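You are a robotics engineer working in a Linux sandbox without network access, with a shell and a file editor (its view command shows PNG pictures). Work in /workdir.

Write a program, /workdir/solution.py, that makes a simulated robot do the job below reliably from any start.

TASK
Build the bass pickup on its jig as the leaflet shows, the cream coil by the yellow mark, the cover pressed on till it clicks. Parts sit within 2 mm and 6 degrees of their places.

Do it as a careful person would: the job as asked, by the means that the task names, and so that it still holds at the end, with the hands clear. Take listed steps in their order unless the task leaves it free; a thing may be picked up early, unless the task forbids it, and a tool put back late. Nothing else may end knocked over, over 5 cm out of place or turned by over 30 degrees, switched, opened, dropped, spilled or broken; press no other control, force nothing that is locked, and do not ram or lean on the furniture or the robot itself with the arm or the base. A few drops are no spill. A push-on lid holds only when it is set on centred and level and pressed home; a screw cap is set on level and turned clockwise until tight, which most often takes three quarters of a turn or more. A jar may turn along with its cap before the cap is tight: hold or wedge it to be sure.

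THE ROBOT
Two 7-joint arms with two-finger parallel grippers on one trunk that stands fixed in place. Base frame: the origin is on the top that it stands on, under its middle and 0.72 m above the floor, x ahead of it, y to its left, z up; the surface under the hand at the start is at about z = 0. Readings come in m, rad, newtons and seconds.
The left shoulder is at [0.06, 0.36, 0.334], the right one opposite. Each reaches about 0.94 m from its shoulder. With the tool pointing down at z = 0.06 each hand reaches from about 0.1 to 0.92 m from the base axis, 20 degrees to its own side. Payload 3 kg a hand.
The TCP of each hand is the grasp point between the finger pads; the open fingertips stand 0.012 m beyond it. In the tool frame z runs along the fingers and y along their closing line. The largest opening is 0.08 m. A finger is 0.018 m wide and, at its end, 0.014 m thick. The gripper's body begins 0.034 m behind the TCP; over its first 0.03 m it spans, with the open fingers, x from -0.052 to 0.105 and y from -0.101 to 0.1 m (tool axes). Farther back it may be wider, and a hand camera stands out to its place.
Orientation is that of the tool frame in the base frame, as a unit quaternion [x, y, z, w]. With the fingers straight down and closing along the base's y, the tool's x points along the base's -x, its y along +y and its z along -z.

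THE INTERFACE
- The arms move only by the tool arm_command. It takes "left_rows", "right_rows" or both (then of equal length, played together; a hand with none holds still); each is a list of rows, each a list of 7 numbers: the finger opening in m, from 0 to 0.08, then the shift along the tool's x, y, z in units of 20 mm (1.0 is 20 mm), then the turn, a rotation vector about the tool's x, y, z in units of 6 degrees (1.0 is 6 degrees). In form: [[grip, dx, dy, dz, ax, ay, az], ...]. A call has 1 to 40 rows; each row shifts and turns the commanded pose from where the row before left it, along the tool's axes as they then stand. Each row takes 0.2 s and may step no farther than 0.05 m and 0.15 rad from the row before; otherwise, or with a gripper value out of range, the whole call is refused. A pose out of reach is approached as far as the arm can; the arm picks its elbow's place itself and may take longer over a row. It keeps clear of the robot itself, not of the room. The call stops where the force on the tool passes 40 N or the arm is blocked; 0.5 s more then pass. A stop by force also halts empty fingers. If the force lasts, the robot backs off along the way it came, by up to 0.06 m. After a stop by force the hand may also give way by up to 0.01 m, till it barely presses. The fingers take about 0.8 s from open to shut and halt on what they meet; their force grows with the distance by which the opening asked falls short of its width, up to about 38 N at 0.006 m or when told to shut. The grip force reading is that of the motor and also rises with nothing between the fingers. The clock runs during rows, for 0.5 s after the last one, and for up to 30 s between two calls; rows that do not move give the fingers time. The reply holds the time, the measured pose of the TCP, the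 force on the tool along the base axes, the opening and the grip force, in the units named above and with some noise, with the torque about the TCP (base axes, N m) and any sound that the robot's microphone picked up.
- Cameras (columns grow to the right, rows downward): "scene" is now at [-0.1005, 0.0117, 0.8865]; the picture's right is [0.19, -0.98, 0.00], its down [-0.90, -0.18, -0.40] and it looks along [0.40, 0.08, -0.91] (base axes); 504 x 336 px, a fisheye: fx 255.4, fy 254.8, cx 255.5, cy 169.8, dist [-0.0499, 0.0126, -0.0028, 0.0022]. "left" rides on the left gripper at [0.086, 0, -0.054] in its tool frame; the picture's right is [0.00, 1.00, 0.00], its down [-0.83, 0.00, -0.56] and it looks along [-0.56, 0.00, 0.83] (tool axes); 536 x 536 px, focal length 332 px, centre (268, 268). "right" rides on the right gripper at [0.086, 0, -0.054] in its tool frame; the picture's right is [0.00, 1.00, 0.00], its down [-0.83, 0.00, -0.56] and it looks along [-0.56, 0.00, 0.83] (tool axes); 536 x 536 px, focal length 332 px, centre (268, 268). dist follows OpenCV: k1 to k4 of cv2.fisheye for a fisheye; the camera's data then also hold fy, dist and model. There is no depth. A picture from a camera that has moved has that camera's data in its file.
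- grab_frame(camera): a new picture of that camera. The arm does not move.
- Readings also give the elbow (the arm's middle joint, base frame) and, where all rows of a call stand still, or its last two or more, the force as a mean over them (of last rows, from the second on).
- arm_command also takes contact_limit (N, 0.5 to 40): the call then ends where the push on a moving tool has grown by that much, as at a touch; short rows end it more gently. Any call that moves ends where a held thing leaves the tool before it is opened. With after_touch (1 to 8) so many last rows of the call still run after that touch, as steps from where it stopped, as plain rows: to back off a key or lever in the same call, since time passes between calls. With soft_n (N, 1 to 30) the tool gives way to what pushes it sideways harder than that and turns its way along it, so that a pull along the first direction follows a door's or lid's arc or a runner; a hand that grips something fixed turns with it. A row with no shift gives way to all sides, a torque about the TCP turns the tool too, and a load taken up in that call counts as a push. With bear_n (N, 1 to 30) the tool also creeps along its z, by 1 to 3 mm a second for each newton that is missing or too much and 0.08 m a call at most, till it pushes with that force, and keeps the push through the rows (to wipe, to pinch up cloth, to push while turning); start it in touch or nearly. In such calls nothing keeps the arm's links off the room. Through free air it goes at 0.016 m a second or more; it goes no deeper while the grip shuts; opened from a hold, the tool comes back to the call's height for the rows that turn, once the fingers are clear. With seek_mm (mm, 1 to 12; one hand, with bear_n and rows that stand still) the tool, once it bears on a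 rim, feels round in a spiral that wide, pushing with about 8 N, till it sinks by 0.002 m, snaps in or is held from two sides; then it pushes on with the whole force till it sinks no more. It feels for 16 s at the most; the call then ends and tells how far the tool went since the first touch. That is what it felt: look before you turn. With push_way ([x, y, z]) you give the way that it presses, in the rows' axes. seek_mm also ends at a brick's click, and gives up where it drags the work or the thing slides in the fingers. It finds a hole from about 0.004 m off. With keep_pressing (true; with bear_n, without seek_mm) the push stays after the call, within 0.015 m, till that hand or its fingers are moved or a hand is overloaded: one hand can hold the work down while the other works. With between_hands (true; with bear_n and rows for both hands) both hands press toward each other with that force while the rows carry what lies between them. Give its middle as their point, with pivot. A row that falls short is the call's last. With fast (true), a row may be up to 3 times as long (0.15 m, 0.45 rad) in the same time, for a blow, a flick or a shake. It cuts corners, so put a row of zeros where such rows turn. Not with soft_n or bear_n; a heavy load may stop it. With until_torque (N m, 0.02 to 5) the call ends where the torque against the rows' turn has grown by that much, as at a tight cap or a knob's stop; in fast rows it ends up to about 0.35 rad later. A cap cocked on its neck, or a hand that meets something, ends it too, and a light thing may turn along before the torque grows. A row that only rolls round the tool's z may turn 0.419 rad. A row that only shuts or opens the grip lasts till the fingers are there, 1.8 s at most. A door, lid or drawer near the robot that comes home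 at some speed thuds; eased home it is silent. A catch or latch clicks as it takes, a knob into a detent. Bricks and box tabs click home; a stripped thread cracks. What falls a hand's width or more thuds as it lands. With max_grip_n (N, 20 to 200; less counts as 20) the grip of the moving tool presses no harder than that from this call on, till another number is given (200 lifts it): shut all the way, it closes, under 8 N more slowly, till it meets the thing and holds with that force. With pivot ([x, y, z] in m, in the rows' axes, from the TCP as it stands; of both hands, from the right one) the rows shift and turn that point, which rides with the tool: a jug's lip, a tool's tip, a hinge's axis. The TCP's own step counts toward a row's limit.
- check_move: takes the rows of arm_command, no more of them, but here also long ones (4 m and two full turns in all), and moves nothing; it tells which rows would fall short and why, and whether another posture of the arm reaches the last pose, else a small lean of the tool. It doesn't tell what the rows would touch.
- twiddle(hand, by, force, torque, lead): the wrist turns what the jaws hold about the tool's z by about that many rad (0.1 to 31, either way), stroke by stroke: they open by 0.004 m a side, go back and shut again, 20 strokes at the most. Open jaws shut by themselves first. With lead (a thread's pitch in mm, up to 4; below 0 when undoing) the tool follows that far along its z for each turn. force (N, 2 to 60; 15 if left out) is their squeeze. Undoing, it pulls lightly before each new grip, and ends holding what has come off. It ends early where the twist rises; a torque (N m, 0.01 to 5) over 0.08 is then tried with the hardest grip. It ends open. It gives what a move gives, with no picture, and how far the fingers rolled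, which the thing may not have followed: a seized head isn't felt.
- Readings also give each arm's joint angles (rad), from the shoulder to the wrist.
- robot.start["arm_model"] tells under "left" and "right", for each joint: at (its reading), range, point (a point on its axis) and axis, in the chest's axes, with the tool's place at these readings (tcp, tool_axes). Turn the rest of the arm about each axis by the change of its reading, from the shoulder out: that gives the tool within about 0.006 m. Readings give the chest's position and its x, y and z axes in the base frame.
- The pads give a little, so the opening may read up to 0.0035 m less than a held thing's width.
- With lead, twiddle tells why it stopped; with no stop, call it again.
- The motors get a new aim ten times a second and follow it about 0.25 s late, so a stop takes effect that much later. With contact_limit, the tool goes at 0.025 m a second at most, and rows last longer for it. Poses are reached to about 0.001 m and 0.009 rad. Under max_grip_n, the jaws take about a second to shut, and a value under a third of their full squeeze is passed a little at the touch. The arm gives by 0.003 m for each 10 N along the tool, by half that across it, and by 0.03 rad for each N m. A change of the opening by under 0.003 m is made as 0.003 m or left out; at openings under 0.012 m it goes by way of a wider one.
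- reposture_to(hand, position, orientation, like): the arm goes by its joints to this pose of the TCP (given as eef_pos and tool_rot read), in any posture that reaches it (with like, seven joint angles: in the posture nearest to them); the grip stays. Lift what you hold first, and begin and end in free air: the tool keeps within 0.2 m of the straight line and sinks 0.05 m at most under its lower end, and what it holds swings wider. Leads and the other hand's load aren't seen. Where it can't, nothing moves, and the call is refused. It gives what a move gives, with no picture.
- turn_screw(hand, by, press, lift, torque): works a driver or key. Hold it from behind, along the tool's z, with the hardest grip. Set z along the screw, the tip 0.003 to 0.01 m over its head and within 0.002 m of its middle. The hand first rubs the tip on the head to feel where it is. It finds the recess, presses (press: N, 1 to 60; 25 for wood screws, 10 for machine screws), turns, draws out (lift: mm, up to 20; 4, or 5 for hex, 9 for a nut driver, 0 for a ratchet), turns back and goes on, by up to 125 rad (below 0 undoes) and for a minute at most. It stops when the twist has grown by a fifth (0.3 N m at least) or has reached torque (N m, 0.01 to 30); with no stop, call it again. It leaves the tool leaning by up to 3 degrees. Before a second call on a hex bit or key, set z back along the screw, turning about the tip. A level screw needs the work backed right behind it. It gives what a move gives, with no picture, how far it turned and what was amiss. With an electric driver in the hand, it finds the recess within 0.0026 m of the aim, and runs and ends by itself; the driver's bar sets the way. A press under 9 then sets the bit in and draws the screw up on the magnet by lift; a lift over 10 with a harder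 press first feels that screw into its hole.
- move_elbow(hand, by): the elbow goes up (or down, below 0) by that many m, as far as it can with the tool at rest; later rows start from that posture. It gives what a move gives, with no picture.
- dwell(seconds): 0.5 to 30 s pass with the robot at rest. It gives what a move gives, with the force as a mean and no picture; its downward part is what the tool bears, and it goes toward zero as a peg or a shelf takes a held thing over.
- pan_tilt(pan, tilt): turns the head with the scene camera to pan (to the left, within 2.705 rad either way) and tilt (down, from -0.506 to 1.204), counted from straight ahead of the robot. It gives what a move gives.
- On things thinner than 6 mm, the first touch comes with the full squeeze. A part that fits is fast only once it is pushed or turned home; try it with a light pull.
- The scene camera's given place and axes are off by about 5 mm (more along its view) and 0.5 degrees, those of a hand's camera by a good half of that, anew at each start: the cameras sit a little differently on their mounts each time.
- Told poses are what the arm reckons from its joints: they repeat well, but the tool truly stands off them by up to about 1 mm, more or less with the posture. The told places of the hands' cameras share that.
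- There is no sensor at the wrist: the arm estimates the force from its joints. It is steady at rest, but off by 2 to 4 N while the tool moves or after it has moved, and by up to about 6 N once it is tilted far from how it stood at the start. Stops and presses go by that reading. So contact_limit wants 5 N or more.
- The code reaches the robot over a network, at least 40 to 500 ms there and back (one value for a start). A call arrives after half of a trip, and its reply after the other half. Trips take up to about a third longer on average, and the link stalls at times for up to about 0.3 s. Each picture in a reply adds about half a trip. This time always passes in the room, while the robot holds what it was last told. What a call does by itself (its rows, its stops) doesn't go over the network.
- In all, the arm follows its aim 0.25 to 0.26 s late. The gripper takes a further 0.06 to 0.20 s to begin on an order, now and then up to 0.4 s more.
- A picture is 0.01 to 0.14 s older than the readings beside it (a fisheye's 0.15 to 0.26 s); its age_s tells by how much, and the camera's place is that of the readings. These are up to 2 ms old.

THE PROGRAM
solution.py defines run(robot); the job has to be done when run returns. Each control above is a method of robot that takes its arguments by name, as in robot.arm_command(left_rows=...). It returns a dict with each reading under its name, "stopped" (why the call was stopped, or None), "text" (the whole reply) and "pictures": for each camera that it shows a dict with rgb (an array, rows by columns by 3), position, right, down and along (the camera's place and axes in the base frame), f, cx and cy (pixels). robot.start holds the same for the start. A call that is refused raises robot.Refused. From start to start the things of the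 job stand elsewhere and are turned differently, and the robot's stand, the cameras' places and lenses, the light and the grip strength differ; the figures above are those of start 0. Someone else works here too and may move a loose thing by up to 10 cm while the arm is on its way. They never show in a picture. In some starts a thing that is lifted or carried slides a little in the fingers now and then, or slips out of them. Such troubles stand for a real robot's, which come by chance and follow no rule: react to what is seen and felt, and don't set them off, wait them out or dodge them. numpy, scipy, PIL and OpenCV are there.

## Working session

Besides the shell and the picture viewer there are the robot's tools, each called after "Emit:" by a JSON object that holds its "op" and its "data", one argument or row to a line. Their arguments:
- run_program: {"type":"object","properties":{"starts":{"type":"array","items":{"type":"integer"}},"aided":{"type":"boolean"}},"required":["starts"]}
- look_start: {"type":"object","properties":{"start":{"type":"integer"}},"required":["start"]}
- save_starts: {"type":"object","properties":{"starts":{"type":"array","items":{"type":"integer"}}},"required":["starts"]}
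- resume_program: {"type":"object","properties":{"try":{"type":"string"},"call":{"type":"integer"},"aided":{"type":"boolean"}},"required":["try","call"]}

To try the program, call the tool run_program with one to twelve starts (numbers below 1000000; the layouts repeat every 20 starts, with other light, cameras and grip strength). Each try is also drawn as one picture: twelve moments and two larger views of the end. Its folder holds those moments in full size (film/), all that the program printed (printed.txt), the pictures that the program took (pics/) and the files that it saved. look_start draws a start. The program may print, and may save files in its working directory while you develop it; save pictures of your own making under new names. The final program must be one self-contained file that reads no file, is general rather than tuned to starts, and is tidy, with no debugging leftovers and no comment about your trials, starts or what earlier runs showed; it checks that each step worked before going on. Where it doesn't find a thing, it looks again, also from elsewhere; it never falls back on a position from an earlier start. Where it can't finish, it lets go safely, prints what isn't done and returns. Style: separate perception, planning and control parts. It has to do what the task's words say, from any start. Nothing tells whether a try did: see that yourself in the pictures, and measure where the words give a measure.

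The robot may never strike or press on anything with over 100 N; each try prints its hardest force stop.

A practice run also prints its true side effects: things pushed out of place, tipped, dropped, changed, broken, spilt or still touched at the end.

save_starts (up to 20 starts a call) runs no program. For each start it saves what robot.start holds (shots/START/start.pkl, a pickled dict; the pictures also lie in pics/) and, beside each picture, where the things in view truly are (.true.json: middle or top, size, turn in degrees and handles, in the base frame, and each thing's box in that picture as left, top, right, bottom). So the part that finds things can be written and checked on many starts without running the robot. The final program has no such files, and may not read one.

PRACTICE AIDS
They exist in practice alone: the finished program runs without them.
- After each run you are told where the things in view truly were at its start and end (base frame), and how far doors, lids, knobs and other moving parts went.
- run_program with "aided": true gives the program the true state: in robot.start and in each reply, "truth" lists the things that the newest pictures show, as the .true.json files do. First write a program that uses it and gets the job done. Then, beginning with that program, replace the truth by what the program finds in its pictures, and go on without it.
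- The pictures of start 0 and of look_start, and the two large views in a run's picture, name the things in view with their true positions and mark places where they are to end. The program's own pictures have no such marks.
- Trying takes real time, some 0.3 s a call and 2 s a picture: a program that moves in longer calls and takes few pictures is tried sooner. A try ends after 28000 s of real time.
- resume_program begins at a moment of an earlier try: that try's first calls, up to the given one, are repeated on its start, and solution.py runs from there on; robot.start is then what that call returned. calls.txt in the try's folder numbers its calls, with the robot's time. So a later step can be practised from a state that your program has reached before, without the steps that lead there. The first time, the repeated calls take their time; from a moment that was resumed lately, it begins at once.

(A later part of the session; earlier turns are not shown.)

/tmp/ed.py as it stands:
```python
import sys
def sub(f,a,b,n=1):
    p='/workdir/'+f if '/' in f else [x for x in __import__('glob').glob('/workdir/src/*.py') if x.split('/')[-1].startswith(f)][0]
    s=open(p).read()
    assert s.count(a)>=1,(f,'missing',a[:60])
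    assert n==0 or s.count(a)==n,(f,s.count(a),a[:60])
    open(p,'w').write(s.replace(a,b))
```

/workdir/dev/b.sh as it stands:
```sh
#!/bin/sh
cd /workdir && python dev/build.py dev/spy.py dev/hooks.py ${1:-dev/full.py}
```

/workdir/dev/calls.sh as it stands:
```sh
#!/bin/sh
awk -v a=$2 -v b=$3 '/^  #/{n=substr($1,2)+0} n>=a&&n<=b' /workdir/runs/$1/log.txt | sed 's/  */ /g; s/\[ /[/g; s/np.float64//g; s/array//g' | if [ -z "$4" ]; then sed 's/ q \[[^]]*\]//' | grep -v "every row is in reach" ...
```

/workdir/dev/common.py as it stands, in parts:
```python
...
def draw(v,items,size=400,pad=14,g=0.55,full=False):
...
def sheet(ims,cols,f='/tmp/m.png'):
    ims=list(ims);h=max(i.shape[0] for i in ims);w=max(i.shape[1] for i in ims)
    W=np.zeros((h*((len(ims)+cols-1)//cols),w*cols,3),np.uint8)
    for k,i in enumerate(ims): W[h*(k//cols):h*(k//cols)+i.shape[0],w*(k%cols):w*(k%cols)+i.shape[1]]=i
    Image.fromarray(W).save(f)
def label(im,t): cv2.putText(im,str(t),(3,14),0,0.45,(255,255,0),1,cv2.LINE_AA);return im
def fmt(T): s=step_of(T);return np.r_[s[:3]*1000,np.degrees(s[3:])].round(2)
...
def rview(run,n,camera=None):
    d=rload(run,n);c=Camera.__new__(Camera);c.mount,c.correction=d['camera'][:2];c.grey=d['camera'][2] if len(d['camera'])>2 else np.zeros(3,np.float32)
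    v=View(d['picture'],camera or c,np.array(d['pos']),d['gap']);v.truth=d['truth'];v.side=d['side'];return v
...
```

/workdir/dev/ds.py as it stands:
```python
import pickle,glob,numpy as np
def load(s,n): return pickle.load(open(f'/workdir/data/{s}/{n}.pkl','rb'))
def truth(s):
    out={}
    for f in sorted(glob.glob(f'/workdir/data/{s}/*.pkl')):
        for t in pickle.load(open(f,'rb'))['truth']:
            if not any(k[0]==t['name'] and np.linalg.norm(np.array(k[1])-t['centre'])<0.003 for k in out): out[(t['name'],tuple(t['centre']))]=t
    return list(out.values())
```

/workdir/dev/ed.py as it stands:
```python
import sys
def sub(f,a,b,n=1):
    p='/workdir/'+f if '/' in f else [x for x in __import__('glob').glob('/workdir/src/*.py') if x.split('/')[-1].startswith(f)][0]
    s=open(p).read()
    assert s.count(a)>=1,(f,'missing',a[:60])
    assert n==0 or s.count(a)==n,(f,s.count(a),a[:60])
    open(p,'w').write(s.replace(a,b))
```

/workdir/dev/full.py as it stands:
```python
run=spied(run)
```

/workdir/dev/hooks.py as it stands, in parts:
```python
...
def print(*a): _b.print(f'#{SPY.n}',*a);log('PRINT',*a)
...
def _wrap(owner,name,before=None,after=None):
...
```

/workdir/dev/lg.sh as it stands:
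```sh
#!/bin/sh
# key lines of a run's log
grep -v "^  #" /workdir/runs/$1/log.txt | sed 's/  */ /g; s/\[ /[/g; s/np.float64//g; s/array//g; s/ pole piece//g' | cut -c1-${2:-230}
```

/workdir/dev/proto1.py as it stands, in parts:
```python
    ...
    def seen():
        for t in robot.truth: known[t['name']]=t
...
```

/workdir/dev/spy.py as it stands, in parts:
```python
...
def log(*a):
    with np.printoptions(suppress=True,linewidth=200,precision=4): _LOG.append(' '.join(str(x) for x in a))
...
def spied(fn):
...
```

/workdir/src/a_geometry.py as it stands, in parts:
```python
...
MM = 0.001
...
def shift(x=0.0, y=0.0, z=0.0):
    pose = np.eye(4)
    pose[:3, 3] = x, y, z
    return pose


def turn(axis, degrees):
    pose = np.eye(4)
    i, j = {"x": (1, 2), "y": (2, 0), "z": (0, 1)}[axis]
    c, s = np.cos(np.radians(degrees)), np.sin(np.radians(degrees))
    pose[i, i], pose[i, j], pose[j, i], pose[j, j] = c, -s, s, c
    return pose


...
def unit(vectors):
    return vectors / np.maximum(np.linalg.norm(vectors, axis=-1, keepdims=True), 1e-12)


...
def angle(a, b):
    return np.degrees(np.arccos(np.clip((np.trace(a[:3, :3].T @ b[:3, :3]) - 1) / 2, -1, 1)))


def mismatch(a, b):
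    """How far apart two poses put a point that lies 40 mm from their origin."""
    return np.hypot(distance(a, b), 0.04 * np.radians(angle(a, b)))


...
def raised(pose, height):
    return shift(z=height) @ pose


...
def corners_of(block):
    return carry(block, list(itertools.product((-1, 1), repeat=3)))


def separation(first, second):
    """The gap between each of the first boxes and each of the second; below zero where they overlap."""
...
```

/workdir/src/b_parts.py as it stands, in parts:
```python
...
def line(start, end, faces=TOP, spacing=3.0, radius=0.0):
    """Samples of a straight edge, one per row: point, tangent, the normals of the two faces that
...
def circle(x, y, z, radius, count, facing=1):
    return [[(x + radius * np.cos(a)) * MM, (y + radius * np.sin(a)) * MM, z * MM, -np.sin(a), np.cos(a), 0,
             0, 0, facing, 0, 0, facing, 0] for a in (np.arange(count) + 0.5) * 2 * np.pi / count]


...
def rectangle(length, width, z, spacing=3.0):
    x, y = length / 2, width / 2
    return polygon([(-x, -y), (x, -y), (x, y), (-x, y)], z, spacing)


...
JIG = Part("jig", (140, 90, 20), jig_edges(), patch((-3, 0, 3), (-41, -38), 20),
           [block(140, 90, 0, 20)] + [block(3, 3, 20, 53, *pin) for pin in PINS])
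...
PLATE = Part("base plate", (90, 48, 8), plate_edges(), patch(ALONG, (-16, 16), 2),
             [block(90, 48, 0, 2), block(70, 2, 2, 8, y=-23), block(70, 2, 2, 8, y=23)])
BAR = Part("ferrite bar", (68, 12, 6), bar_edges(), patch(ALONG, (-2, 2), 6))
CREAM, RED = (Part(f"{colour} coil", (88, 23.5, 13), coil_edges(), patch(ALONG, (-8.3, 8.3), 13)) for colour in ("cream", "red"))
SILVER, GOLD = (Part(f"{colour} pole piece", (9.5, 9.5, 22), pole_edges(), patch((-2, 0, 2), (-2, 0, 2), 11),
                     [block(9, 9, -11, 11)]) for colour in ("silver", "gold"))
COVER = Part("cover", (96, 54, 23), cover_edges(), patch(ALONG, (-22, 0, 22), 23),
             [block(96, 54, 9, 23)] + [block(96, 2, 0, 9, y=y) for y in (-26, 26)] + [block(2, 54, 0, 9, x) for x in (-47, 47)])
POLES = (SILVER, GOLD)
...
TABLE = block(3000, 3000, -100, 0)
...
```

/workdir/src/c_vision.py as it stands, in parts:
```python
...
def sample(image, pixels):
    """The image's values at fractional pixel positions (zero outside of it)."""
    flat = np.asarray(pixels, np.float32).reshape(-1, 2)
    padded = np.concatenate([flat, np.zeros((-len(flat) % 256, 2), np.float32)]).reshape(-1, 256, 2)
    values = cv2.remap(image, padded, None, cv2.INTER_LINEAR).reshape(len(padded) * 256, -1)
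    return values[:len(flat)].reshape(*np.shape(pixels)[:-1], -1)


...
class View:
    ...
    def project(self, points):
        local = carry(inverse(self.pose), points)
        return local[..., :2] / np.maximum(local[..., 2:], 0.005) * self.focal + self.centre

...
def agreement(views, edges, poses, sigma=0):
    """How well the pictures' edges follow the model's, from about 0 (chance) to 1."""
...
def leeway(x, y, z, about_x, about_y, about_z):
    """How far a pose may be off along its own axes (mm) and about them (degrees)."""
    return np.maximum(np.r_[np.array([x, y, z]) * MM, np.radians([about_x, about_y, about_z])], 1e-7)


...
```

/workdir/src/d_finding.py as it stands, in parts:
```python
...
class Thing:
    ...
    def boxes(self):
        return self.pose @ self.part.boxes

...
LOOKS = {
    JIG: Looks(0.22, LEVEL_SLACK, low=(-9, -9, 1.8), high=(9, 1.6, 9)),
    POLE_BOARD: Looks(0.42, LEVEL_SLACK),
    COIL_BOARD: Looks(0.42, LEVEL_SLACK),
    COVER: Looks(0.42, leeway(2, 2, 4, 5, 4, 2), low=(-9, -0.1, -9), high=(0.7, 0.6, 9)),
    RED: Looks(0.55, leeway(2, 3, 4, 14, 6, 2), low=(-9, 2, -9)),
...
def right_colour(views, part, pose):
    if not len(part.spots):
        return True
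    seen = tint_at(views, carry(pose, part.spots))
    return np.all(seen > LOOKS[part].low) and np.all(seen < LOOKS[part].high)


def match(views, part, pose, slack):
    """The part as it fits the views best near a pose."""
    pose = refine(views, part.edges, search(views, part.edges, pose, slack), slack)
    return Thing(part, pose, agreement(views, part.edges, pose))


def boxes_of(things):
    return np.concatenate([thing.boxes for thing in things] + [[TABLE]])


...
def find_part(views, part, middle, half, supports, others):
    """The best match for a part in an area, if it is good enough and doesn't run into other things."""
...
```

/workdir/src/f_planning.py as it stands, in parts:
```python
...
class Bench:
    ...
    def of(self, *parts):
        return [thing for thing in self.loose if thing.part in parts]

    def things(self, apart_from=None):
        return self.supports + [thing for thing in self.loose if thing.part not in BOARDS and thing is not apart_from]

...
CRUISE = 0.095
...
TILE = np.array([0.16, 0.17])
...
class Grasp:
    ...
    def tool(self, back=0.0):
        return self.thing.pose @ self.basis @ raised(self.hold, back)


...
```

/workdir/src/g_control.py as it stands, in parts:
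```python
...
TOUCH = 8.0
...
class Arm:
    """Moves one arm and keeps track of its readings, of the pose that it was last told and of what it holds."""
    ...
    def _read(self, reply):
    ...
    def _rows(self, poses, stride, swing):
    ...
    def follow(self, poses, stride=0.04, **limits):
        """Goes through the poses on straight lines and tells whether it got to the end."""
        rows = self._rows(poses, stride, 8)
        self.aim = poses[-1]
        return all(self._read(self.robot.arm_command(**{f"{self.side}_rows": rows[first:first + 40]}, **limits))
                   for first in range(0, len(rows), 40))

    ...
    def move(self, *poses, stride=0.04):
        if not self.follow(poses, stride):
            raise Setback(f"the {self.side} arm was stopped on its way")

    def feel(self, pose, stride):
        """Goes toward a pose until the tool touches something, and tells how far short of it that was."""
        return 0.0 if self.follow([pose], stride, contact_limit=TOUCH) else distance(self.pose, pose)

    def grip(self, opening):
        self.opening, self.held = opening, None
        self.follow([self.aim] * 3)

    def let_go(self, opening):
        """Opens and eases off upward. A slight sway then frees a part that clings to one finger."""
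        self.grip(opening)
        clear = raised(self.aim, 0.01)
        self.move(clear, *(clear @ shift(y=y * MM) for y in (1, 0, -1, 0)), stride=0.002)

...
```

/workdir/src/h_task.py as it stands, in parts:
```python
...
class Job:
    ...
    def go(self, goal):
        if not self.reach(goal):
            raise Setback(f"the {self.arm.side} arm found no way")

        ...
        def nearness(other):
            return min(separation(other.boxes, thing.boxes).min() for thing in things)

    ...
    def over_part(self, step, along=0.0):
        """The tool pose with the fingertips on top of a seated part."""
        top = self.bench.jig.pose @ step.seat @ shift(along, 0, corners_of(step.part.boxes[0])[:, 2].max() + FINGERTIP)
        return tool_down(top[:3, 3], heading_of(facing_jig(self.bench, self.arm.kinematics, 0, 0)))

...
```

```bash
cd /workdir/dev && python -c "
import cv2;print(cv2.__version__,hasattr(cv2,'createLineSegmentDetector'))" && python - <<'EOF'
from ed import sub
sub('b','''def skirt(length, width, z=0.0, spacing=6.0):
    """The lower edges of a box, each seen only together with its side."""
''','''def rim(length, width, z, spacing=3.0):
    """The upper edges of a box, each seen together with its top or its side."""
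    return [[*row[:9], row[4], -row[3], 0, 0] for row in rectangle(length, width, z, spacing)]


def skirt(length, width, z=0.0, spacing=6.0):
    """The lower edges of a box, each seen only together with its side."""
''')
sub('b','''        rows += line((-33, side * 6.15, 6), (33, side * 6.15, 6)) + line((side * 33.9, -5, 6), (side * 33.9, 5, 6), spacing=0.6)
''','''        rows += line((-33, side * 6.15, 6), (33, side * 6.15, 6), [(0, 0, 1), (0, side, 0)])
        rows += line((side * 33.9, -5, 6), (side * 33.9, 5, 6), spacing=0.6)
''')
sub('b','return (rectangle(88.6','return (rim(88.6')
sub('b','return (rectangle(95.6','return (rim(95.6')
sub('c','''    def field(self, sigma):''','''    def unproject(self, pixel, heights):
        """The points at several heights that a pixel may show."""
        eye = self.pose
        ray = eye[:3, :3] @ np.r_[pixel - self.centre, self.focal]
        return eye[:3, 3] + np.outer((heights - eye[2, 3]) / min(ray[2], -1.0), ray)

    def field(self, sigma):''')
sub('d','''@dataclass
class Looks:''','''def straight_edges(views, middle, half, longest):
    """The ends of straight edges in space, the surest first: lines in one view, at the heights that suit the others."""
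    heights, shares, found = np.arange(2, 85, 2) * MM, np.linspace(0.05, 0.95, 8)[:, None], []
    for view in views:
        segments = cv2.createLineSegmentDetector().detect(np.uint8(15 * view.tone[..., 0]))[0]
        for segment in [] if segments is None else segments.reshape(-1, 2, 2):
            if np.linalg.norm(segment[1] - segment[0]) < 35:
                continue
            first, last = (view.unproject(pixel, heights) for pixel in segment)
            ends = np.stack(np.broadcast_arrays(first[:, None], last), 2).reshape(-1, 2, 3)
            ends = ends[(np.linalg.norm(ends[:, 1] - ends[:, 0], axis=1) < longest) & (np.abs(ends[..., :2] - middle) < half).all((1, 2))]
            scores = np.zeros(len(ends))
            for other in views if len(ends) else []:
                start, end = np.split(other.project(ends), 2, axis=1)
                way = unit(end - start) @ [1, 1j]
                scores -= (sample(other.field(1.5), start + shares * (end - start)) @ [1, -1j] * way ** 2).real.mean(1)
            found += [(scores[best], ends[best]) for best in np.argsort(-scores)[:1]]
    return [ends for _, ends in sorted(found, key=lambda item: -item[0])]


def tumbled_proposals(views, part, middle, half, count):
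    """Likely poses of a flat part that may lean or lie on its side: one of its long edges follows a straight edge."""
    poses = [np.eye(4)]
    for start, end in straight_edges(views, middle, half, part.length + 4 * MM)[:120]:
        x, y, z = end - start
        edge = shift(*(start + end) / 2) @ turn("z", np.degrees(np.arctan2(y, x))) @ turn("y", -np.degrees(np.arctan2(z, np.hypot(x, y))))
        spare = (part.length - np.linalg.norm(end - start)) / 2
        poses += [edge @ turn("z", way) @ turn("x", roll) @ shift(along, part.width / 2, -part.height)
                  for way in (0, 180) for roll in range(-90, 91, 10) for along in (-spare, 0, spare)]
    scores = agreement(views, part.edges[::len(part.edges) // 50], np.array(poses), 2)
    chosen = []
    for pose in (poses[i] for i in np.argsort(-scores)[:600]):
        if len(chosen) < count and all(min(mismatch(pose, other), mismatch(pose @ turn("z", 180), other)) > 8 * MM for other in chosen):
            chosen.append(pose)
    return chosen


@dataclass
class Looks:''')
sub('d','''def find_part(views, part, middle, half, supports, others):''','''def find_part(views, part, middle, half, supports, others, dropped=False):''')
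sub('d','''    for thing in sorted(found, key=lambda thing: -thing.score):
        if (thing.score > LOOKS[part].agreement and right_colour(views, part, thing.pose)
                and separation(thing.boxes, boxes_of(supports + others)).min() > -5 * MM):
''','''    if dropped:
        poses = tumbled_proposals(views, part, middle, half + part.length / 2, 12)
        found += [match(views, part, pose, leeway(4, 2, 2, 6, 3, 2)) for pose in poses]
    for thing in sorted(found, key=lambda thing: -thing.score):
        if (thing.score > LOOKS[part].agreement and right_colour(views, part, thing.pose)
                and separation(thing.boxes, solids_of(supports + others)).min() > -5 * MM):
''')
sub('d','''def resting(thing''','''def solids_of(things):
    """The boxes that no part can pass through: all but the jig's pins."""
    return np.concatenate([thing.boxes[:1] if thing.part is JIG else thing.boxes for thing in things] + [[TABLE]])


def resting(thing''')
sub('f','''found = find_part(views, part, middle, half, supports, others)
''','''found = find_part(views, part, middle, half, supports, others, part in self.last_seen and not self.of(part))
''')
sub('f','(BAR, (0, 0, 22), 0.5, 22.3, 14.5)','(BAR, (0, 0, 22), 2, 22.3, 14.3)')
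sub('g','''    def let_go(self, opening):
        """Opens and eases off upward. A slight sway then frees a part that clings to one finger."""
        self.grip(opening)
        clear = raised(self.aim, 0.01)
        self.move(clear, *(clear @ shift(y=y * MM) for y in (1, 0, -1, 0)), stride=0.002)
''','''    def let_go(self, opening, sway=0.0):
        """Opens and eases off upward. Fingers that rub on something leave it behind if they sway along it as they rise."""
        self.grip(opening)
        self.move(*(raised(self.aim, i * MM) @ shift(sway * (-1) ** i) for i in range(9)), stride=0.004)
''')
sub('h','''            short = arm.feel(goal, stride=0.002)
            if short > 2 * MM and (attempt or step.part in POLES):
                arm.follow([arm.aim] * 3, bear_n=TOUCH, seek_mm=3)
                arm.aim = arm.pose
                short = arm.feel(raised(arm.aim, goal[2, 3] - arm.aim[2, 3]), stride=0.002)
            if short < 2 * MM:
                arm.let_go(step.release)
''','''            deepest, highest = goal[2, 3] - 1.2 * MM, goal[2, 3] + (1.2 if step.part is BAR else 2.5) * MM
            arm.feel(at_height(goal, deepest), stride=0.002)
            if arm.pose[2, 3] > highest and (attempt or step.part in POLES):
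                arm.follow([arm.aim] * 3, bear_n=TOUCH, seek_mm=3)
                arm.aim = arm.pose
                arm.feel(at_height(arm.aim, deepest), stride=0.002)
            if arm.pose[2, 3] < highest + 0.2 * MM * attempt:
                arm.move(at_height(arm.aim, arm.pose[2, 3] + 0.7 * MM))
                arm.let_go(step.release, sway=4 * MM if step.part is BAR else 0.0)
''')
sub('a','''def at_least(pose, height):
    return raised(pose, max(height - pose[2, 3], 0.0))
''','''def at_height(pose, height):
    return raised(pose, height - pose[2, 3])


def at_least(pose, height):
    return at_height(pose, max(height, pose[2, 3]))
''')
sub('h','''        arm.move(grasp.tool(0.01), grasp.tool(0.03), at_least(grasp.tool(0.03), CRUISE), stride=0.02)
''','''        arm.move(raised(arm.aim, 0.01), at_least(raised(arm.aim, 0.03), self.cruise), stride=0.02)
''')
sub('h','''    def rise(self):
        if self.arm.aim[2, 3] < CRUISE - 0.006:
            self.arm.move(at_least(self.arm.aim, CRUISE), stride=0.02)
''','''    @property
    def cruise(self):
        """The height at which the hand, with what it may hold, passes over all things."""
        tops = [corners_of(part_box)[:, 2].max() for part_box in boxes_of(self.bench.things())]
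        return max(CRUISE, max(tops) + 0.04)

    def rise(self):
        if self.arm.aim[2, 3] < self.cruise - 0.006:
            self.arm.move(at_least(self.arm.aim, self.cruise), stride=0.02)
''')
sub('h','at_least(goal, CRUISE)):','at_least(goal, self.cruise)):')
sub('h','''            if seen.pose[2, 3] < 1.5 * MM and angle(seen.pose, np.eye(4)) < 3:
                return True
            top = self.over_part(step, -0.1 * step.seat[0, 3])
            self.arm.grip(0.0)
            self.go(raised(top, 0.02))
            if self.arm.feel(top, stride=0.002) < 1.2 * MM and step.part in POLES:
                return True
''','''            if seen.pose[2, 3] < 1.5 * MM and angle(seen.pose, np.eye(4)) < 4:
                return True
            top = self.over_part(step, -0.1 * step.seat[0, 3])
            self.arm.grip(0.0)
            self.go(raised(top, 0.035))
            self.arm.feel(raised(top, -2 * MM), stride=0.002)
            if self.arm.pose[2, 3] < top[2, 3] + 1.2 * MM:
                return True
''')
sub('h','''        for other in sorted((other for other in self.bench.of(*steps) if other not in things), key=nearness)[:3]:
''','''        neighbours = [other for other in self.bench.of(*steps) if other not in things and nearness(other) < 0.06]
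        for other in sorted(neighbours, key=nearness):
''')
EOF
cat > inject.py <<'EOF'
# dev only: drops parts on purpose near the jig
import random as _rnd
_INJ=dict(armed=False,left={})
DROPS={PLATE:2,BAR:2,CREAM:2,RED:2,SILVER:3,GOLD:3,COVER:2}
def _arm_it(s,step):
    n=_INJ['left'].setdefault(step.part,DROPS.get(step.part,0))
    _INJ['armed']=n>0 and (step.part not in POLES or _rnd.random()<0.6);_INJ['part']=step.part;_INJ['job']=s;_INJ['step']=step
_wrap(Job,'insert',before=_arm_it)
_follow=Arm.follow
def _f(self,poses,stride=0.04,**limits):
    if _INJ['armed'] and self.held and not limits:
        seat=(_INJ['job'].bench.jig.pose@_INJ['step'].seat)[:2,3]
        if np.linalg.norm((poses[-1]@self.held.pose)[:2,3]-seat)<0.005:
            _INJ['armed']=False;_INJ['left'][_INJ['part']]-=1
            d=_rnd.uniform(0,0.10)
            k=next(i for i,p in enumerate(poses) if np.linalg.norm((p@self.held.pose)[:2,3]-seat)<d+0.005)
            rows=self._rows(poses[:k+2],stride,8)
            n=len(self._rows(poses[:k+1],stride,8))
            rows+=[[0]*7]*2
            for r in rows[n-_rnd.randint(0,1):]: r[0]=self.gap+0.008
            log('INJECT',_INJ['part'].name,round(d*1000))
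            self.robot.arm_command(**{f"{self.side}_rows":rows})
            self.robot.arm_command(**{f"{self.side}_rows":[[self.gap+0.008,0,0,-1,0,0,0]]})
            r=dict(self.robot.arm_command(**{f"{self.side}_rows":[[0]*7]*3}));r['stopped']='injected'
            return self._read(r)
    return _follow(self,poses,stride,**limits)
Arm.follow=_f
def _tr(r,s,*a):
    p=_INJ.get('part')
    if p: log('TRUE',[(np.round(np.array(t['centre'])*1000).tolist(),t['yaw'],t['tilt']) for t in (SPY.truth or []) if p.name in t['name']])
_wrap(Bench,'take_stock',after=_tr)
_run0=run
def _run1(robot): _INJ.update(armed=False,left={},part=None);_run0(robot)
run=spied(_run1)
EOF
cd .. && dev/b.sh dev/inject.py && cat > dev/t28.py <<'EOF'
from common import *
run='012_start0'
views=[rview(run,n) for n in (148,152,156,160,164,168)]
t0=time.time()
jig=Thing(JIG,shift(.2902,.0698,.0005)@turn('z',-90))
for part in (PLATE,BAR,RED):
    P=tumbled_proposals(views,part,jig.place,0.75*TILE+.045,12);print(time.time()-t0)
    for p in P[:5]:
        t=match(views,part,p,leeway(4,2,2,6,3,2));print(part.name,fmt(p),fmt(t.pose),round(t.score,2),right_colour(views,part,t.pose))
EOF
cd dev; python t28.py
```

```text
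4.12.0 True
2.730686902999878
base plate [334.53  47.91 -21.02 -61.18  62.94 -75.01] [331.77  50.18 -20.55 -68.03  66.22 -70.72] 0.29 False
base plate [ 266.18  -42.26   15.62    2.74 -101.14  144.26] [ 264.52  -42.29   17.03    8.25 -100.4   142.53] 0.44 True
base plate [286.23  69.5   52.01   2.79   2.59 -94.18] [285.72  69.11  53.5    0.01   0.4  -93.03] 0.54 True
base plate [335.79  67.47 -13.07 -60.94  61.67 -70.  ] [332.3   74.5  -12.33 -65.55  67.68 -67.65] 0.3 True
base plate [332.72  38.3   -9.02 -61.77  62.   -73.89] [328.94  47.16  -9.27 -71.54  63.63 -65.56] 0.31 True
5.110134840011597
ferrite bar [279.33 161.     4.   -89.98  -2.43   2.43] [ 280.48  159.34    4.56 -101.11   -3.22    0.9 ] 0.71 True
ferrite bar [316.34 162.59   1.01 -89.95  -3.37  -2.46] [ 315.11  160.54    4.56 -106.85   -1.71    2.75] 0.7 True
ferrite bar [337.65 163.08   2.   -89.98  -2.08   2.08] [ 333.15  161.41    4.12 -106.62   -2.63    1.56] 0.69 True
ferrite bar [295.42 161.88   4.   -89.98  -2.43   2.43] [ 292.15  159.32    5.   -108.06   -2.42    2.41] 0.71 False
ferrite bar [378.81 207.5   16.07  77.47  56.82  61.1 ] [379.39 208.35  14.85  77.92  57.72  57.47] 0.66 False
7.673702716827393
red coil [ 394.12  196.3     8.01    1.19    0.91 -105.26] [ 393.9   195.89    8.66   -0.78    0.42 -105.93] 0.73 True
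red coil [396.52 195.3    5.94  -9.6   -5.09  73.95] [394.07 195.95   8.54  -0.03   0.43  74.02] 0.72 True
red coil [ 288.63  -32.56   -9.75   -0.72 -126.95  126.95] [ 285.91  -33.47  -11.44    0.33 -120.93  132.52] 0.55 False
red coil [ 265.97  -45.75   -7.38    5.4   113.64 -135.42] [ 263.69  -46.56   -9.28    2.47  115.41 -133.97] 0.5 False
red coil [ 280.59  -45.71   -6.18    5.4   113.64 -135.42] [ 284.24  -44.84   -6.36    0.74  118.54 -134.76] 0.47 False
```

```bash
cd /workdir/dev && python - <<'EOF'
from ed import sub
sub('d','''    scores = agreement(views, part.edges[::len(part.edges) // 50], np.array(poses), 2)
''','''    scores = merit(views, part, np.array(poses), 2, every=len(part.edges) // 50)
''')
sub('d','''def tumbled_proposals(''','''def merit(views, part, poses, sigma=0, every=1):
    """The agreement of a part's edges. Any long edge passes for the plain bar, so edges that run on count against that."""
    score = agreement(views, part.edges[::every], poses, sigma)
    if part is not BAR:
        return score
    beyond = [agreement(views, np.array(line((end * 38, side * 6, 6), (end * 50, side * 6, 6), [(0, 0, 1), (0, side, 0)])), poses, sigma)
              for end in (-1, 1) for side in (-1, 1)]
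    return score - 0.4 * np.max(beyond, 0)


def tumbled_proposals(''')
sub('d','''    for thing in sorted(found, key=lambda thing: -thing.score):
        if (thing.score > LOOKS''','''    for thing in sorted(found, key=lambda thing: -merit(views, part, thing.pose)):
        if (thing.score > LOOKS''')
EOF
sed -i 's/round(t.score,2),right/round(t.score,2),round(merit(views,part,t.pose),2),right/; s/(PLATE,BAR,RED)/(BAR,)/; s/P\[:5\]/P/' t28.py; python t28.py; cd ..; dev/b.sh dev/inject.py
```

```text
2.5844039916992188
ferrite bar [377.6  202.73  15.93  77.42  56.94  61.26] [378.84 206.19  14.86  77.29  57.42  57.61] 0.65 0.4 False
ferrite bar [286.16  69.99  56.    -0.    -0.   -93.15] [286.44  70.31  55.87  -0.62  -0.8  -93.22] 0.65 0.65 True
ferrite bar [ 269.8   -51.91   -1.1     1.86 -113.07  134.56] [ 270.58  -50.93    0.51    1.52 -110.9   139.69] 0.52 0.51 True
ferrite bar [270.64 -49.86  10.69  80.04   1.32  -4.6 ] [267.55 -49.41   2.71  84.38   0.91  -2.59] 0.51 0.51 True
ferrite bar [ 270.22  -51.36    1.85    8.74  112.01 -133.39] [ 270.23  -50.9     0.98    4.19  108.6  -138.17] 0.5 0.5 True
ferrite bar [ 267.09  -48.19   11.99    1.63  124.75 -124.63] [ 269.17  -48.95   10.67    1.63  128.26 -123.85] 0.54 0.54 True
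ferrite bar [ 273.2   -51.53   -1.91    2.4   125.17 -125.1 ] [ 270.45  -50.79    0.81    1.73  112.05 -138.86] 0.52 0.52 True
ferrite bar [285.34  70.4   56.41  15.99  15.17  86.01] [286.39  70.35  55.83  -0.38   1.16  86.81] 0.65 0.65 True
ferrite bar [268.55 -49.3   13.55  79.9   -6.24   6.08] [269.28 -47.28   7.17  79.38  -4.49  11.37] 0.45 0.41 False
ferrite bar [287.85  69.9   58.41  15.37 -16.24 -92.11] [286.5   70.33  55.87  -0.14  -1.39 -93.23] 0.64 0.65 True
ferrite bar [279.33 161.     4.   -89.98  -2.43   2.43] [ 280.48  159.34    4.56 -101.11   -3.22    0.9 ] 0.71 0.4 True
ferrite bar [290.69  68.71  53.8  -23.96 -22.73  84.82] [286.54  70.39  55.71  -1.4   -0.09  86.89] 0.64 0.65 True
```

Emit:
{"op": "run_program", "data": {
  "starts": [4,5,6],
  "aided": true
}}

```text
start 4: the program ran to its end; ended at 916 s after 523 calls; force stops 0; side effects: none; picture: runs/015_start4/film.png
truly, at the start (base frame, m): pickup base plate middle [0.265, 0.375, 0.02], turned -90.0 degrees; ferrite bar middle [0.265, 0.26, 0.019], turned -90.0 degrees; cream coil middle [0.394, 0.326, 0.014], turned -17.0 degrees; red coil middle [0.371, 0.177, 0.007], turned 4.0 degrees; pickup cover middle [0.257, -0.248, 0.019], turned -23.0 degrees; boom microphone middle [0.48, -0.12, 0.287], turned 90.0 degrees; pedal leaflet middle [0.604, 0.03, 0.133], turned -90.0 degrees; pickup leaflet middle [0.596, 0.46, 0.133], turned -90.0 degrees; pickup jig middle [0.29, 0.07, 0.027], turned -90.0 degrees; coil board middle [0.305, 0.32, 0.008], turned -90.0 degrees
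truly, at the end (base frame, m): pickup base plate middle [0.29, 0.071, 0.024], turned -90.0 degrees; ferrite bar middle [0.295, 0.098, 0.028], turned -72.0 degrees; cream coil middle [0.394, 0.326, 0.014], turned -17.0 degrees; silver pole piece middle [0.275, -0.037, 0.011], turned -4.0 degrees; silver pole piece middle [0.331, -0.072, 0.019], turned 115.0 degrees; silver pole piece middle [0.219, -0.185, 0.019], turned -128.0 degrees; silver pole piece middle [0.217, -0.125, 0.019], turned -65.0 degrees; red coil middle [0.422, -0.002, 0.007], turned 90.0 degrees; gold pole piece middle [0.342, -0.212, 0.011], turned -105.0 degrees; gold pole piece middle [0.327, -0.122, 0.019], turned -135.0 degrees; gold pole piece middle [0.21, -0.154, 0.019], turned 139.0 degrees; gold pole piece middle [0.293, -0.173, 0.019], turned -90.0 degrees; pickup cover middle [0.257, -0.248, 0.019], turned -23.0 degrees; pickup jig middle [0.29, 0.07, 0.027], turned -90.0 degrees; pole board middle [0.27, -0.165, 0.008], turned -90.0 degrees; pedal leaflet middle [0.604, 0.03, 0.133], turned -90.0 degrees
#107 Setback: the base plate slipped out of the fingers.
#115 The base plate is not on its seat.
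#202 Setback: the base plate is not where it was.
#294 Setback: the base plate slipped out of the fingers.
#302 The base plate is not on its seat.
#361 Setback: the ferrite bar slipped out of the fingers.
#369 The ferrite bar is not on its seat.
#412 Setback: the ferrite bar has something in the fingers' way.
#435 Setback: the ferrite bar is not where it was.
#449 Setback: the ferrite bar slipped out of the fingers.
#457 The ferrite bar is not on its seat.
#522 Setback: the hands can't get at the ferrite bar.
#522 Setback: the hands can't get at the ferrite bar.
#522 Setback: the hands can't get at the ferrite bar.
#522 Setback: the hands can't get at the ferrite bar.
#522 Setback: the hands can't get at the ferrite bar.
#522 Setback: the hands can't get at the ferrite bar.
#522 Stopped: the ferrite bar could not be fitted.
#523 Not done: ferrite bar, cream coil, red coil, silver pole piece, silver pole piece, silver pole piece, silver pole piece, gold pole piece, gold pole piece, gold pole piece, gold pole piece, cover.

start 5: the program ran to its end; ended at 755 s after 403 calls; force stops 0; side effects: none; picture: runs/015_start5/film.png
truly, at the start (base frame, m): pickup base plate middle [0.265, 0.375, 0.02], turned -90.0 degrees; ferrite bar middle [0.265, 0.26, 0.019], turned -90.0 degrees; cream coil middle [0.375, 0.32, 0.015], turned 154.0 degrees; red coil middle [0.379, 0.205, 0.015], turned 114.0 degrees; gold pole piece middle [0.354, -0.1, 0.011], turned 7.0 degrees; pickup cover middle [0.209, -0.274, 0.017], turned -157.0 degrees; boom microphone middle [0.48, -0.12, 0.287], turned 90.0 degrees; pedal leaflet middle [0.604, 0.03, 0.133], turned -90.0 degrees; pickup jig middle [0.29, 0.07, 0.027], turned -90.0 degrees; coil board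 middle [0.305, 0.32, 0.008], turned -90.0 degrees
truly, at the end (base frame, m): pickup base plate middle [0.273, 0.158, 0.018], turned -90.0 degrees; ferrite bar middle [0.265, 0.26, 0.019], turned -90.0 degrees; cream coil middle [0.375, 0.32, 0.015], turned 154.0 degrees; silver pole piece middle [0.342, -0.218, 0.011], turned 83.0 degrees; silver pole piece middle [0.202, -0.132, 0.011], turned 27.0 degrees; silver pole piece middle [0.234, -0.201, 0.019], turned -113.0 degrees; red coil middle [0.379, 0.205, 0.015], turned 114.0 degrees; gold pole piece middle [0.31, -0.028, 0.005], turned 0.0 degrees; gold pole piece middle [0.293, -0.139, 0.019], turned -90.0 degrees; gold pole piece middle [0.227, -0.153, 0.019], turned -153.0 degrees; pickup cover middle [0.209, -0.274, 0.017], turned -157.0 degrees; pole board middle [0.27, -0.165, 0.008], turned -90.0 degrees
#107 Setback: the base plate slipped out of the fingers.
#115 The base plate is not on its seat.
#402 Stopped: no base plate is to be seen anywhere.
#403 Not done: base plate, ferrite bar, cream coil, red coil, silver pole piece, silver pole piece, silver pole piece, silver pole piece, gold pole piece, gold pole piece, gold pole piece, gold pole piece, cover.

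start 6: the program ran to its end; ended at 1407 s after 758 calls; force stops 0; side effects: none; picture: runs/015_start6/film.png
truly, at the start (base frame, m): pickup base plate middle [0.265, 0.34, 0.02], turned -85.0 degrees; ferrite bar middle [0.274, 0.225, 0.019], turned -85.0 degrees; cream coil middle [0.404, 0.321, 0.01], turned -85.0 degrees; silver pole piece middle [0.356, -0.16, 0.011], turned 177.0 degrees; silver pole piece middle [0.364, -0.192, 0.011], turned -46.0 degrees; red coil middle [0.37, 0.236, 0.015], turned -172.0 degrees; gold pole piece middle [0.356, -0.095, 0.011], turned 120.0 degrees; pickup cover middle [0.291, -0.258, 0.019], turned -94.0 degrees; boom microphone middle [0.48, -0.12, 0.287], turned 90.0 degrees; pedal leaflet middle [0.604, 0.03, 0.133], turned -90.0 degrees; pickup jig middle [0.29, 0.07, 0.027], turned -90.0 degrees; pole board middle [0.27, -0.165, 0.008], turned -90.0 degrees; coil board middle [0.309, 0.288, 0.008], turned -85.0 degrees; pickup leaflet middle [0.596, 0.457, 0.133], turned -91.0 degrees
truly, at the end (base frame, m): pickup base plate middle [0.263, 0.339, 0.02], turned -87.0 degrees; ferrite bar middle [0.274, 0.225, 0.019], turned -85.0 degrees; cream coil middle [0.404, 0.321, 0.01], turned -85.0 degrees; silver pole piece middle [0.356, -0.16, 0.011], turned 177.0 degrees; silver pole piece middle [0.364, -0.192, 0.011], turned -46.0 degrees; silver pole piece middle [0.247, -0.139, 0.019], turned -90.0 degrees; silver pole piece middle [0.247, -0.173, 0.019], turned -90.0 degrees; red coil middle [0.37, 0.236, 0.015], turned -172.0 degrees; gold pole piece middle [0.356, -0.095, 0.011], turned 120.0 degrees; gold pole piece middle [0.324, -0.162, 0.019], turned -83.0 degrees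; gold pole piece middle [0.224, -0.228, 0.019], turned -174.0 degrees; gold pole piece middle [0.221, -0.144, 0.019], turned 143.0 degrees; pickup cover middle [0.291, -0.258, 0.019], turned -94.0 degrees; pole board middle [0.27, -0.165, 0.008], turned -90.0 degrees; pickup jig middle [0.29, 0.07, 0.027], turned -90.0 degrees; boom microphone middle [0.48, -0.12, 0.287], turned 90.0 degrees
#105 Setback: the right arm was stopped on its way.
#107 Setback: the base plate slipped out of the fingers.
#107 The base plate is not on its seat.
#195 Setback: the base plate is not where it was.
#346 Setback: the base plate is not where it was.
#411 Setback: the base plate is not where it was.
#476 Setback: the base plate is not where it was.
#548 Setback: the base plate did not come between the fingers.
#620 Setback: the base plate did not come between the fingers.
#685 Setback: the base plate is not where it was.
#757 Setback: the base plate did not come between the fingers.
#757 Stopped: the base plate could not be fitted.
#758 Not done: base plate, ferrite bar, cream coil, red coil, silver pole piece, silver pole piece, silver pole piece, silver pole piece, gold pole piece, gold pole piece, gold pole piece, gold pole piece, cover.
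```

```bash
cd /workdir && cat > dev/lg2.sh <<'EOF'
#!/bin/sh
# recovery lines of a run's log; $2: name prefix in STOCK lines
/workdir/dev/lg.sh $1 2000 | python3 -c "
import sys,re
for l in sys.stdin:
    l=l.strip()
    if l.startswith('STOCK'): print('STOCK',*re.findall(r'(?:$2)[a-z ]*\[[^]]*\]t\d+s[\d.]+',l),end=' ')
    elif l.startswith(('TRUE','GRASP','PRINT S','INJECT','LAYD','HANDO','====','SECOND F','TOPP','SHOVE')): print(l[:170])
"
EOF
chmod +x dev/lg2.sh; dev/lg2.sh 015_start4 'base|ferr' | head -30; dev/lg2.sh 015_start5 'base' | head -9;  dev/lg2.sh 015_start6 'base' | head -16; dev/calls.sh 015_start6 103 107
```

```text
STOCK STOCK base p[264, 375, 16]t0s0.56 ferrit[264, 260, 16]t0s0.60 ===== base plate [0. 0. 20.]
GRASP right base plate [263.9 375.1 16. ] s0.56 err [-1.1 0.1 0. ] yaw 0.2 tilt 0.0/0 to the jig cost 3.6 open 62.0 pitch 0 hold [9. 0. 12.] head 90
INJECT base plate 45
PRINT Setback: the base plate slipped out of the fingers.
STOCK ferrit[264, 260, 16]t0s0.60 TRUE [([291.0, 144.0, 30.0], -91.0, 36)]
STOCK ferrit[264, 260, 16]t0s0.60 TRUE [([291.0, 144.0, 30.0], -91.0, 36)]
STOCK base p[324, -146, 35]t80s0.45 ferrit[264, 260, 16]t0s0.60 TRUE [([291.0, 144.0, 30.0], -91.0, 36)]
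GRASP right base plate [324. -146. 34.5] s0.45 err [36.9 -290.1 5.2] yaw 0.7 tilt 80.2/36 to the table cost 7.0 open 62.0 pitch 0 hold [0. 0. 12.] head 90
SECOND False 0.28 [-1.17 -3.14 1.93 0.44 -0.61 1.98] err [39.4 -291.2 2.4] yaw 0.4 tilt 80.7/36
STOCK ferrit[264, 260, 16]t0s0.60 TRUE [([291.0, 144.0, 30.0], -91.0, 36)]
PRINT Setback: the base plate is not where it was.
STOCK ferrit[264, 260, 16]t0s0.60 TRUE [([291.0, 144.0, 30.0], -91.0, 36)]
STOCK ferrit[264, 260, 16]t0s0.60 TRUE [([291.0, 144.0, 30.0], -91.0, 36)]
STOCK base p[291, 143, 27]t36s0.60 ferrit[264, 260, 16]t0s0.60 TRUE [([291.0, 144.0, 30.0], -91.0, 36)]
GRASP right base plate [291.5 142.8 26.8] s0.60 err [0.4 1.1 0.1] yaw -0.2 tilt 35.6/36 to the jig cost 0.0 open 62.0 pitch 0 hold [0. 0. 12.] head 90
INJECT base plate 70
PRINT Setback: the base plate slipped out of the fingers.
STOCK base p[284, 145, 30]t35s0.48 ferrit[264, 260, 17]t1s0.61 TRUE [([283.0, 147.0, 32.0], -81.0, 35)]
GRASP right base plate [284.2 145.1 29.5] s0.48 err [-0. 0. 0.8] yaw -0.5 tilt 34.5/35 to the jig cost 1.2 open 62.0 pitch 0 hold [0. 0. 14.] head 105
===== ferrite bar [0. 0. 22.]
GRASP right ferrite bar [263.8 259.5 17.1] s0.61 err [-1.1 -0.4 1.1] yaw 0.5 tilt 0.8/0 to the jig cost 0.0 open 26.0 pitch 0 hold [0. 0. 14.] head 90
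INJECT ferrite bar 94
PRINT Setback: the ferrite bar slipped out of the fingers.
STOCK ferrit[266, -39, 16]t70s0.54 TRUE [([286.0, 153.0, 17.0], -81.0, 155)]
GRASP right ferrite bar [266.3 -38.9 16.3] s0.54 err [-19.7 -194.8 0.4] yaw 81.5 tilt 69.8/155 to the table cost 8.3 open 26.0 pitch 0 hold [9. -0. 14.] head 1
STOCK ferrit[316, 105, 73]t37s0.60 TRUE [([286.0, 153.0, 17.0], -81.0, 155)]
PRINT Setback: the ferrite bar has something in the fingers' way.
GRASP right ferrite bar [315.5 104.8 72.7] s0.60 err [29.6 -46.4 58.1] yaw -84.0 tilt 37.0/155 to the table cost 5.8 open 26.0 pitch 0 hold [0. 0. 14.] head 19
SECOND False 0.03 [3.68 -5.54 0.35 1.04 -0.81 2.57] err [34.8 -49.5 60.8] yaw -81.3 tilt 35.7/155
STOCK ferrit[285, 153, 14]t25s0.65 TRUE [([286.0, 153.0, 17.0], -81.0, 155)]
STOCK STOCK base p[264, 375, 16]t0s0.49 ===== base plate [0. 0. 20.]
GRASP right base plate [264.2 374.8 16. ] s0.49 err [-0.8 -0.2 0. ] yaw 0.6 tilt 0.0/0 to the jig cost 3.5 open 62.0 pitch 0 hold [9. 0. 12.] head 91
INJECT base plate 45
PRINT Setback: the base plate slipped out of the fingers.
STOCK TRUE [([273.0, 158.0, 18.0], -90.0, 19)]
STOCK TRUE [([273.0, 158.0, 18.0], -90.0, 19)]
STOCK TRUE [([273.0, 158.0, 18.0], -90.0, 19)]
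STOCK TRUE [([273.0, 158.0, 18.0], -90.0, 19)]
STOCK TRUE [([273.0, 158.0, 18.0], -90.0, 19)]
STOCK STOCK base p[265, 340, 16]t0s0.64 ===== base plate [0. 0. 20.]
GRASP right base plate [264.8 339.6 16. ] s0.64 err [-0.2 -0.4 -0. ] yaw -0.5 tilt 0.0/0 to the jig cost 1.6 open 62.0 pitch 0 hold [-9. 0. 12.] head 95
PRINT Setback: the right arm was stopped on its way.
LAYDOWN
PRINT Setback: the base plate slipped out of the fingers.
STOCK STOCK STOCK base p[323, -140, 35]t82s0.47 GRASP right base plate [323.3 -139.6 34.9] s0.47 err [64.2 -478.2 15.5] yaw 1.3 tilt 81.5/0 to the table cost 7.0 open 62.0 pitch 0 hold [0. 0. 12.] head 93
SECOND False 0.25 [1.93 3.99 -4.53 -8.39 2.7 -3.29] err [58.8 -475.8 18.9] yaw 3.2 tilt 73.9/0
STOCK PRINT Setback: the base plate is not where it was.
STOCK STOCK STOCK STOCK STOCK base p[274, -41, 29]t69s0.48 GRASP left base plate [274.2 -40.6 29.1] s0.48 err [11.3 -383.4 10.6] yaw 87.1 tilt 68.8/0 to the table cost 8.0 open 62.0 pitch 0 hold [0. 0. 12.] head -180
SECOND False 0.2 [1.59 -1.31 -0.91 1.39 0.54 0.3 ] err [12.5 -384.6 5.6] yaw 87.1 tilt 77.8/0
STOCK PRINT Setback: the base plate is not where it was.
STOCK STOCK base p[262, -41, 26]t69s0.48 GRASP left base plate [262. -41.2 26.5] s0.48 err [-1. -384. 7.9] yaw 86.4 tilt 69.3/0 to the table cost 8.0 open 62.0 pitch 0 hold [0. 0. 12.] head -1
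SECOND False 0.3 [-1.38 -1.13 0.46 7.34 -1.11 -0.34] err [-2.5 -384.9 6.6] yaw 85.3 tilt 76.6/0
STOCK PRINT Setback: the base plate is not where it was.
STOCK STOCK base p[269, -39, 34]t69s0.47 GRASP left base plate [269. -39.5 34. ] s0.47 err [6.1 -382.2 15.4] yaw 86.6 tilt 69.0/0 to the table cost 8.0 open 62.0 pitch 0 hold [0. 0. 12.] head 0
SECOND False 0.31 [-1.2 -3.95 0.78 6.47 -0.86 -1.1 ] err [4.6 -384.5 11.6] yaw 85.5 tilt 75.5/0
 #103 arm_c r t=153.6 [265. 329.6 28.9] F [-0.7, -1.1, 0.6] gap 62.0 0.0 {'contact_limit': 8.0} e [-0.9, -0.3, 0.3, 0.4, -0.0, 0.4]
 #104 arm_c r t=154.9 [265.1 329.6 28.8] F [-0.72, -1.16, 0.75] gap 47.0 33.8 e [-0.8, -0.3, 0.2, 0.4, -0.0, 0.4]
 #105 arm_c r t=156.2 [265. 329.6 95.3] F [-0.9, -0.8, 0.9] gap 11.6 0.1 stopped in row 4 (right hand): the held thing left the tool; the commanded pose is now the e [0.0, 0.0, 0.0, 0.0, 0.0, 0.0]
PRINT Setback: the right arm was stopped on its way.
LAYDOWN
 #107 arm_c r t=159.9 [399.4 -0.8 58.7] F [-1.3, -1.1, -0.5] gap 0.0 25.6 
PRINT Setback: the base plate slipped out of the fingers.
PRINT The base plate is not on its seat.
SURVEY (([0.4087, -0.0008]), ([0.12 , 0.1275]))
```

```bash
cd /workdir && cat > dev/surveys.py <<'EOF'
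from common import *
import re
def surveys(run):
    """each: middle, half, view numbers, number of the step"""
    out=[];cur=None;step=-1
    for l in open(f'/workdir/runs/{run}/log.txt'):
        if l.startswith('====='): step+=1
        if l.startswith('SURVEY'):
            v=[float(x) for x in re.findall(r'-?\d+\.\d*(?:e-?\+?\d+)?',l)];cur=[np.array(v[:2]),np.array(v[2:4]) if len(v)>2 else TILE,[],step]
        elif l.startswith('JIG ') and cur: cur[2]=[]
        elif 'PIC' in l and cur: cur[2].append(int(l.split()[0][1:]))
        elif l.startswith('STOCK') and cur: out.append(cur);cur=None
    return out
def crop(v,c,r=0.06,size=270,items=()):
    e=np.array(circle(0,0,0,r*1000,8),float);e[:,6:12]=0
    return draw(v,[*items,(e,shift(*c))],size,pad=0,g=0.6)
if __name__=='__main__':
    ims=[]
    for run,i,name in (('015_start4',2,'plate'),('015_start5',2,'plate'),('015_start4',9,'bar'),('015_start4',12,'bar')):
        S=surveys(run);print(len(S),S[i])
        for n in S[i][2]:
            v=rview(run,n);t=[t for t in v.truth if name in t['name']]
            ims.append(label(crop(v,t[0]['centre']),n) if t else np.zeros((270,270,3),np.uint8))
        ims+=[np.zeros((270,270,3),np.uint8)]*(-len(ims)%6)
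    sheet(ims,6)
EOF
cd dev && python surveys.py
```

```text
16 [array([0.29, 0.07]), array([0.12, 0.13]), [119, 123, 128, 132], 0]
14 [array([0.29, 0.07]), array([0.12, 0.13]), [119, 123, 128, 132], 0]
16 [array([0.29, 0.12]), array([0.12, 0.13]), [306, 310, 315, 319], 0]
16 [array([0.32, 0.1 ]), array([0.12, 0.13]), [420, 424, 431, 435], 1]
```

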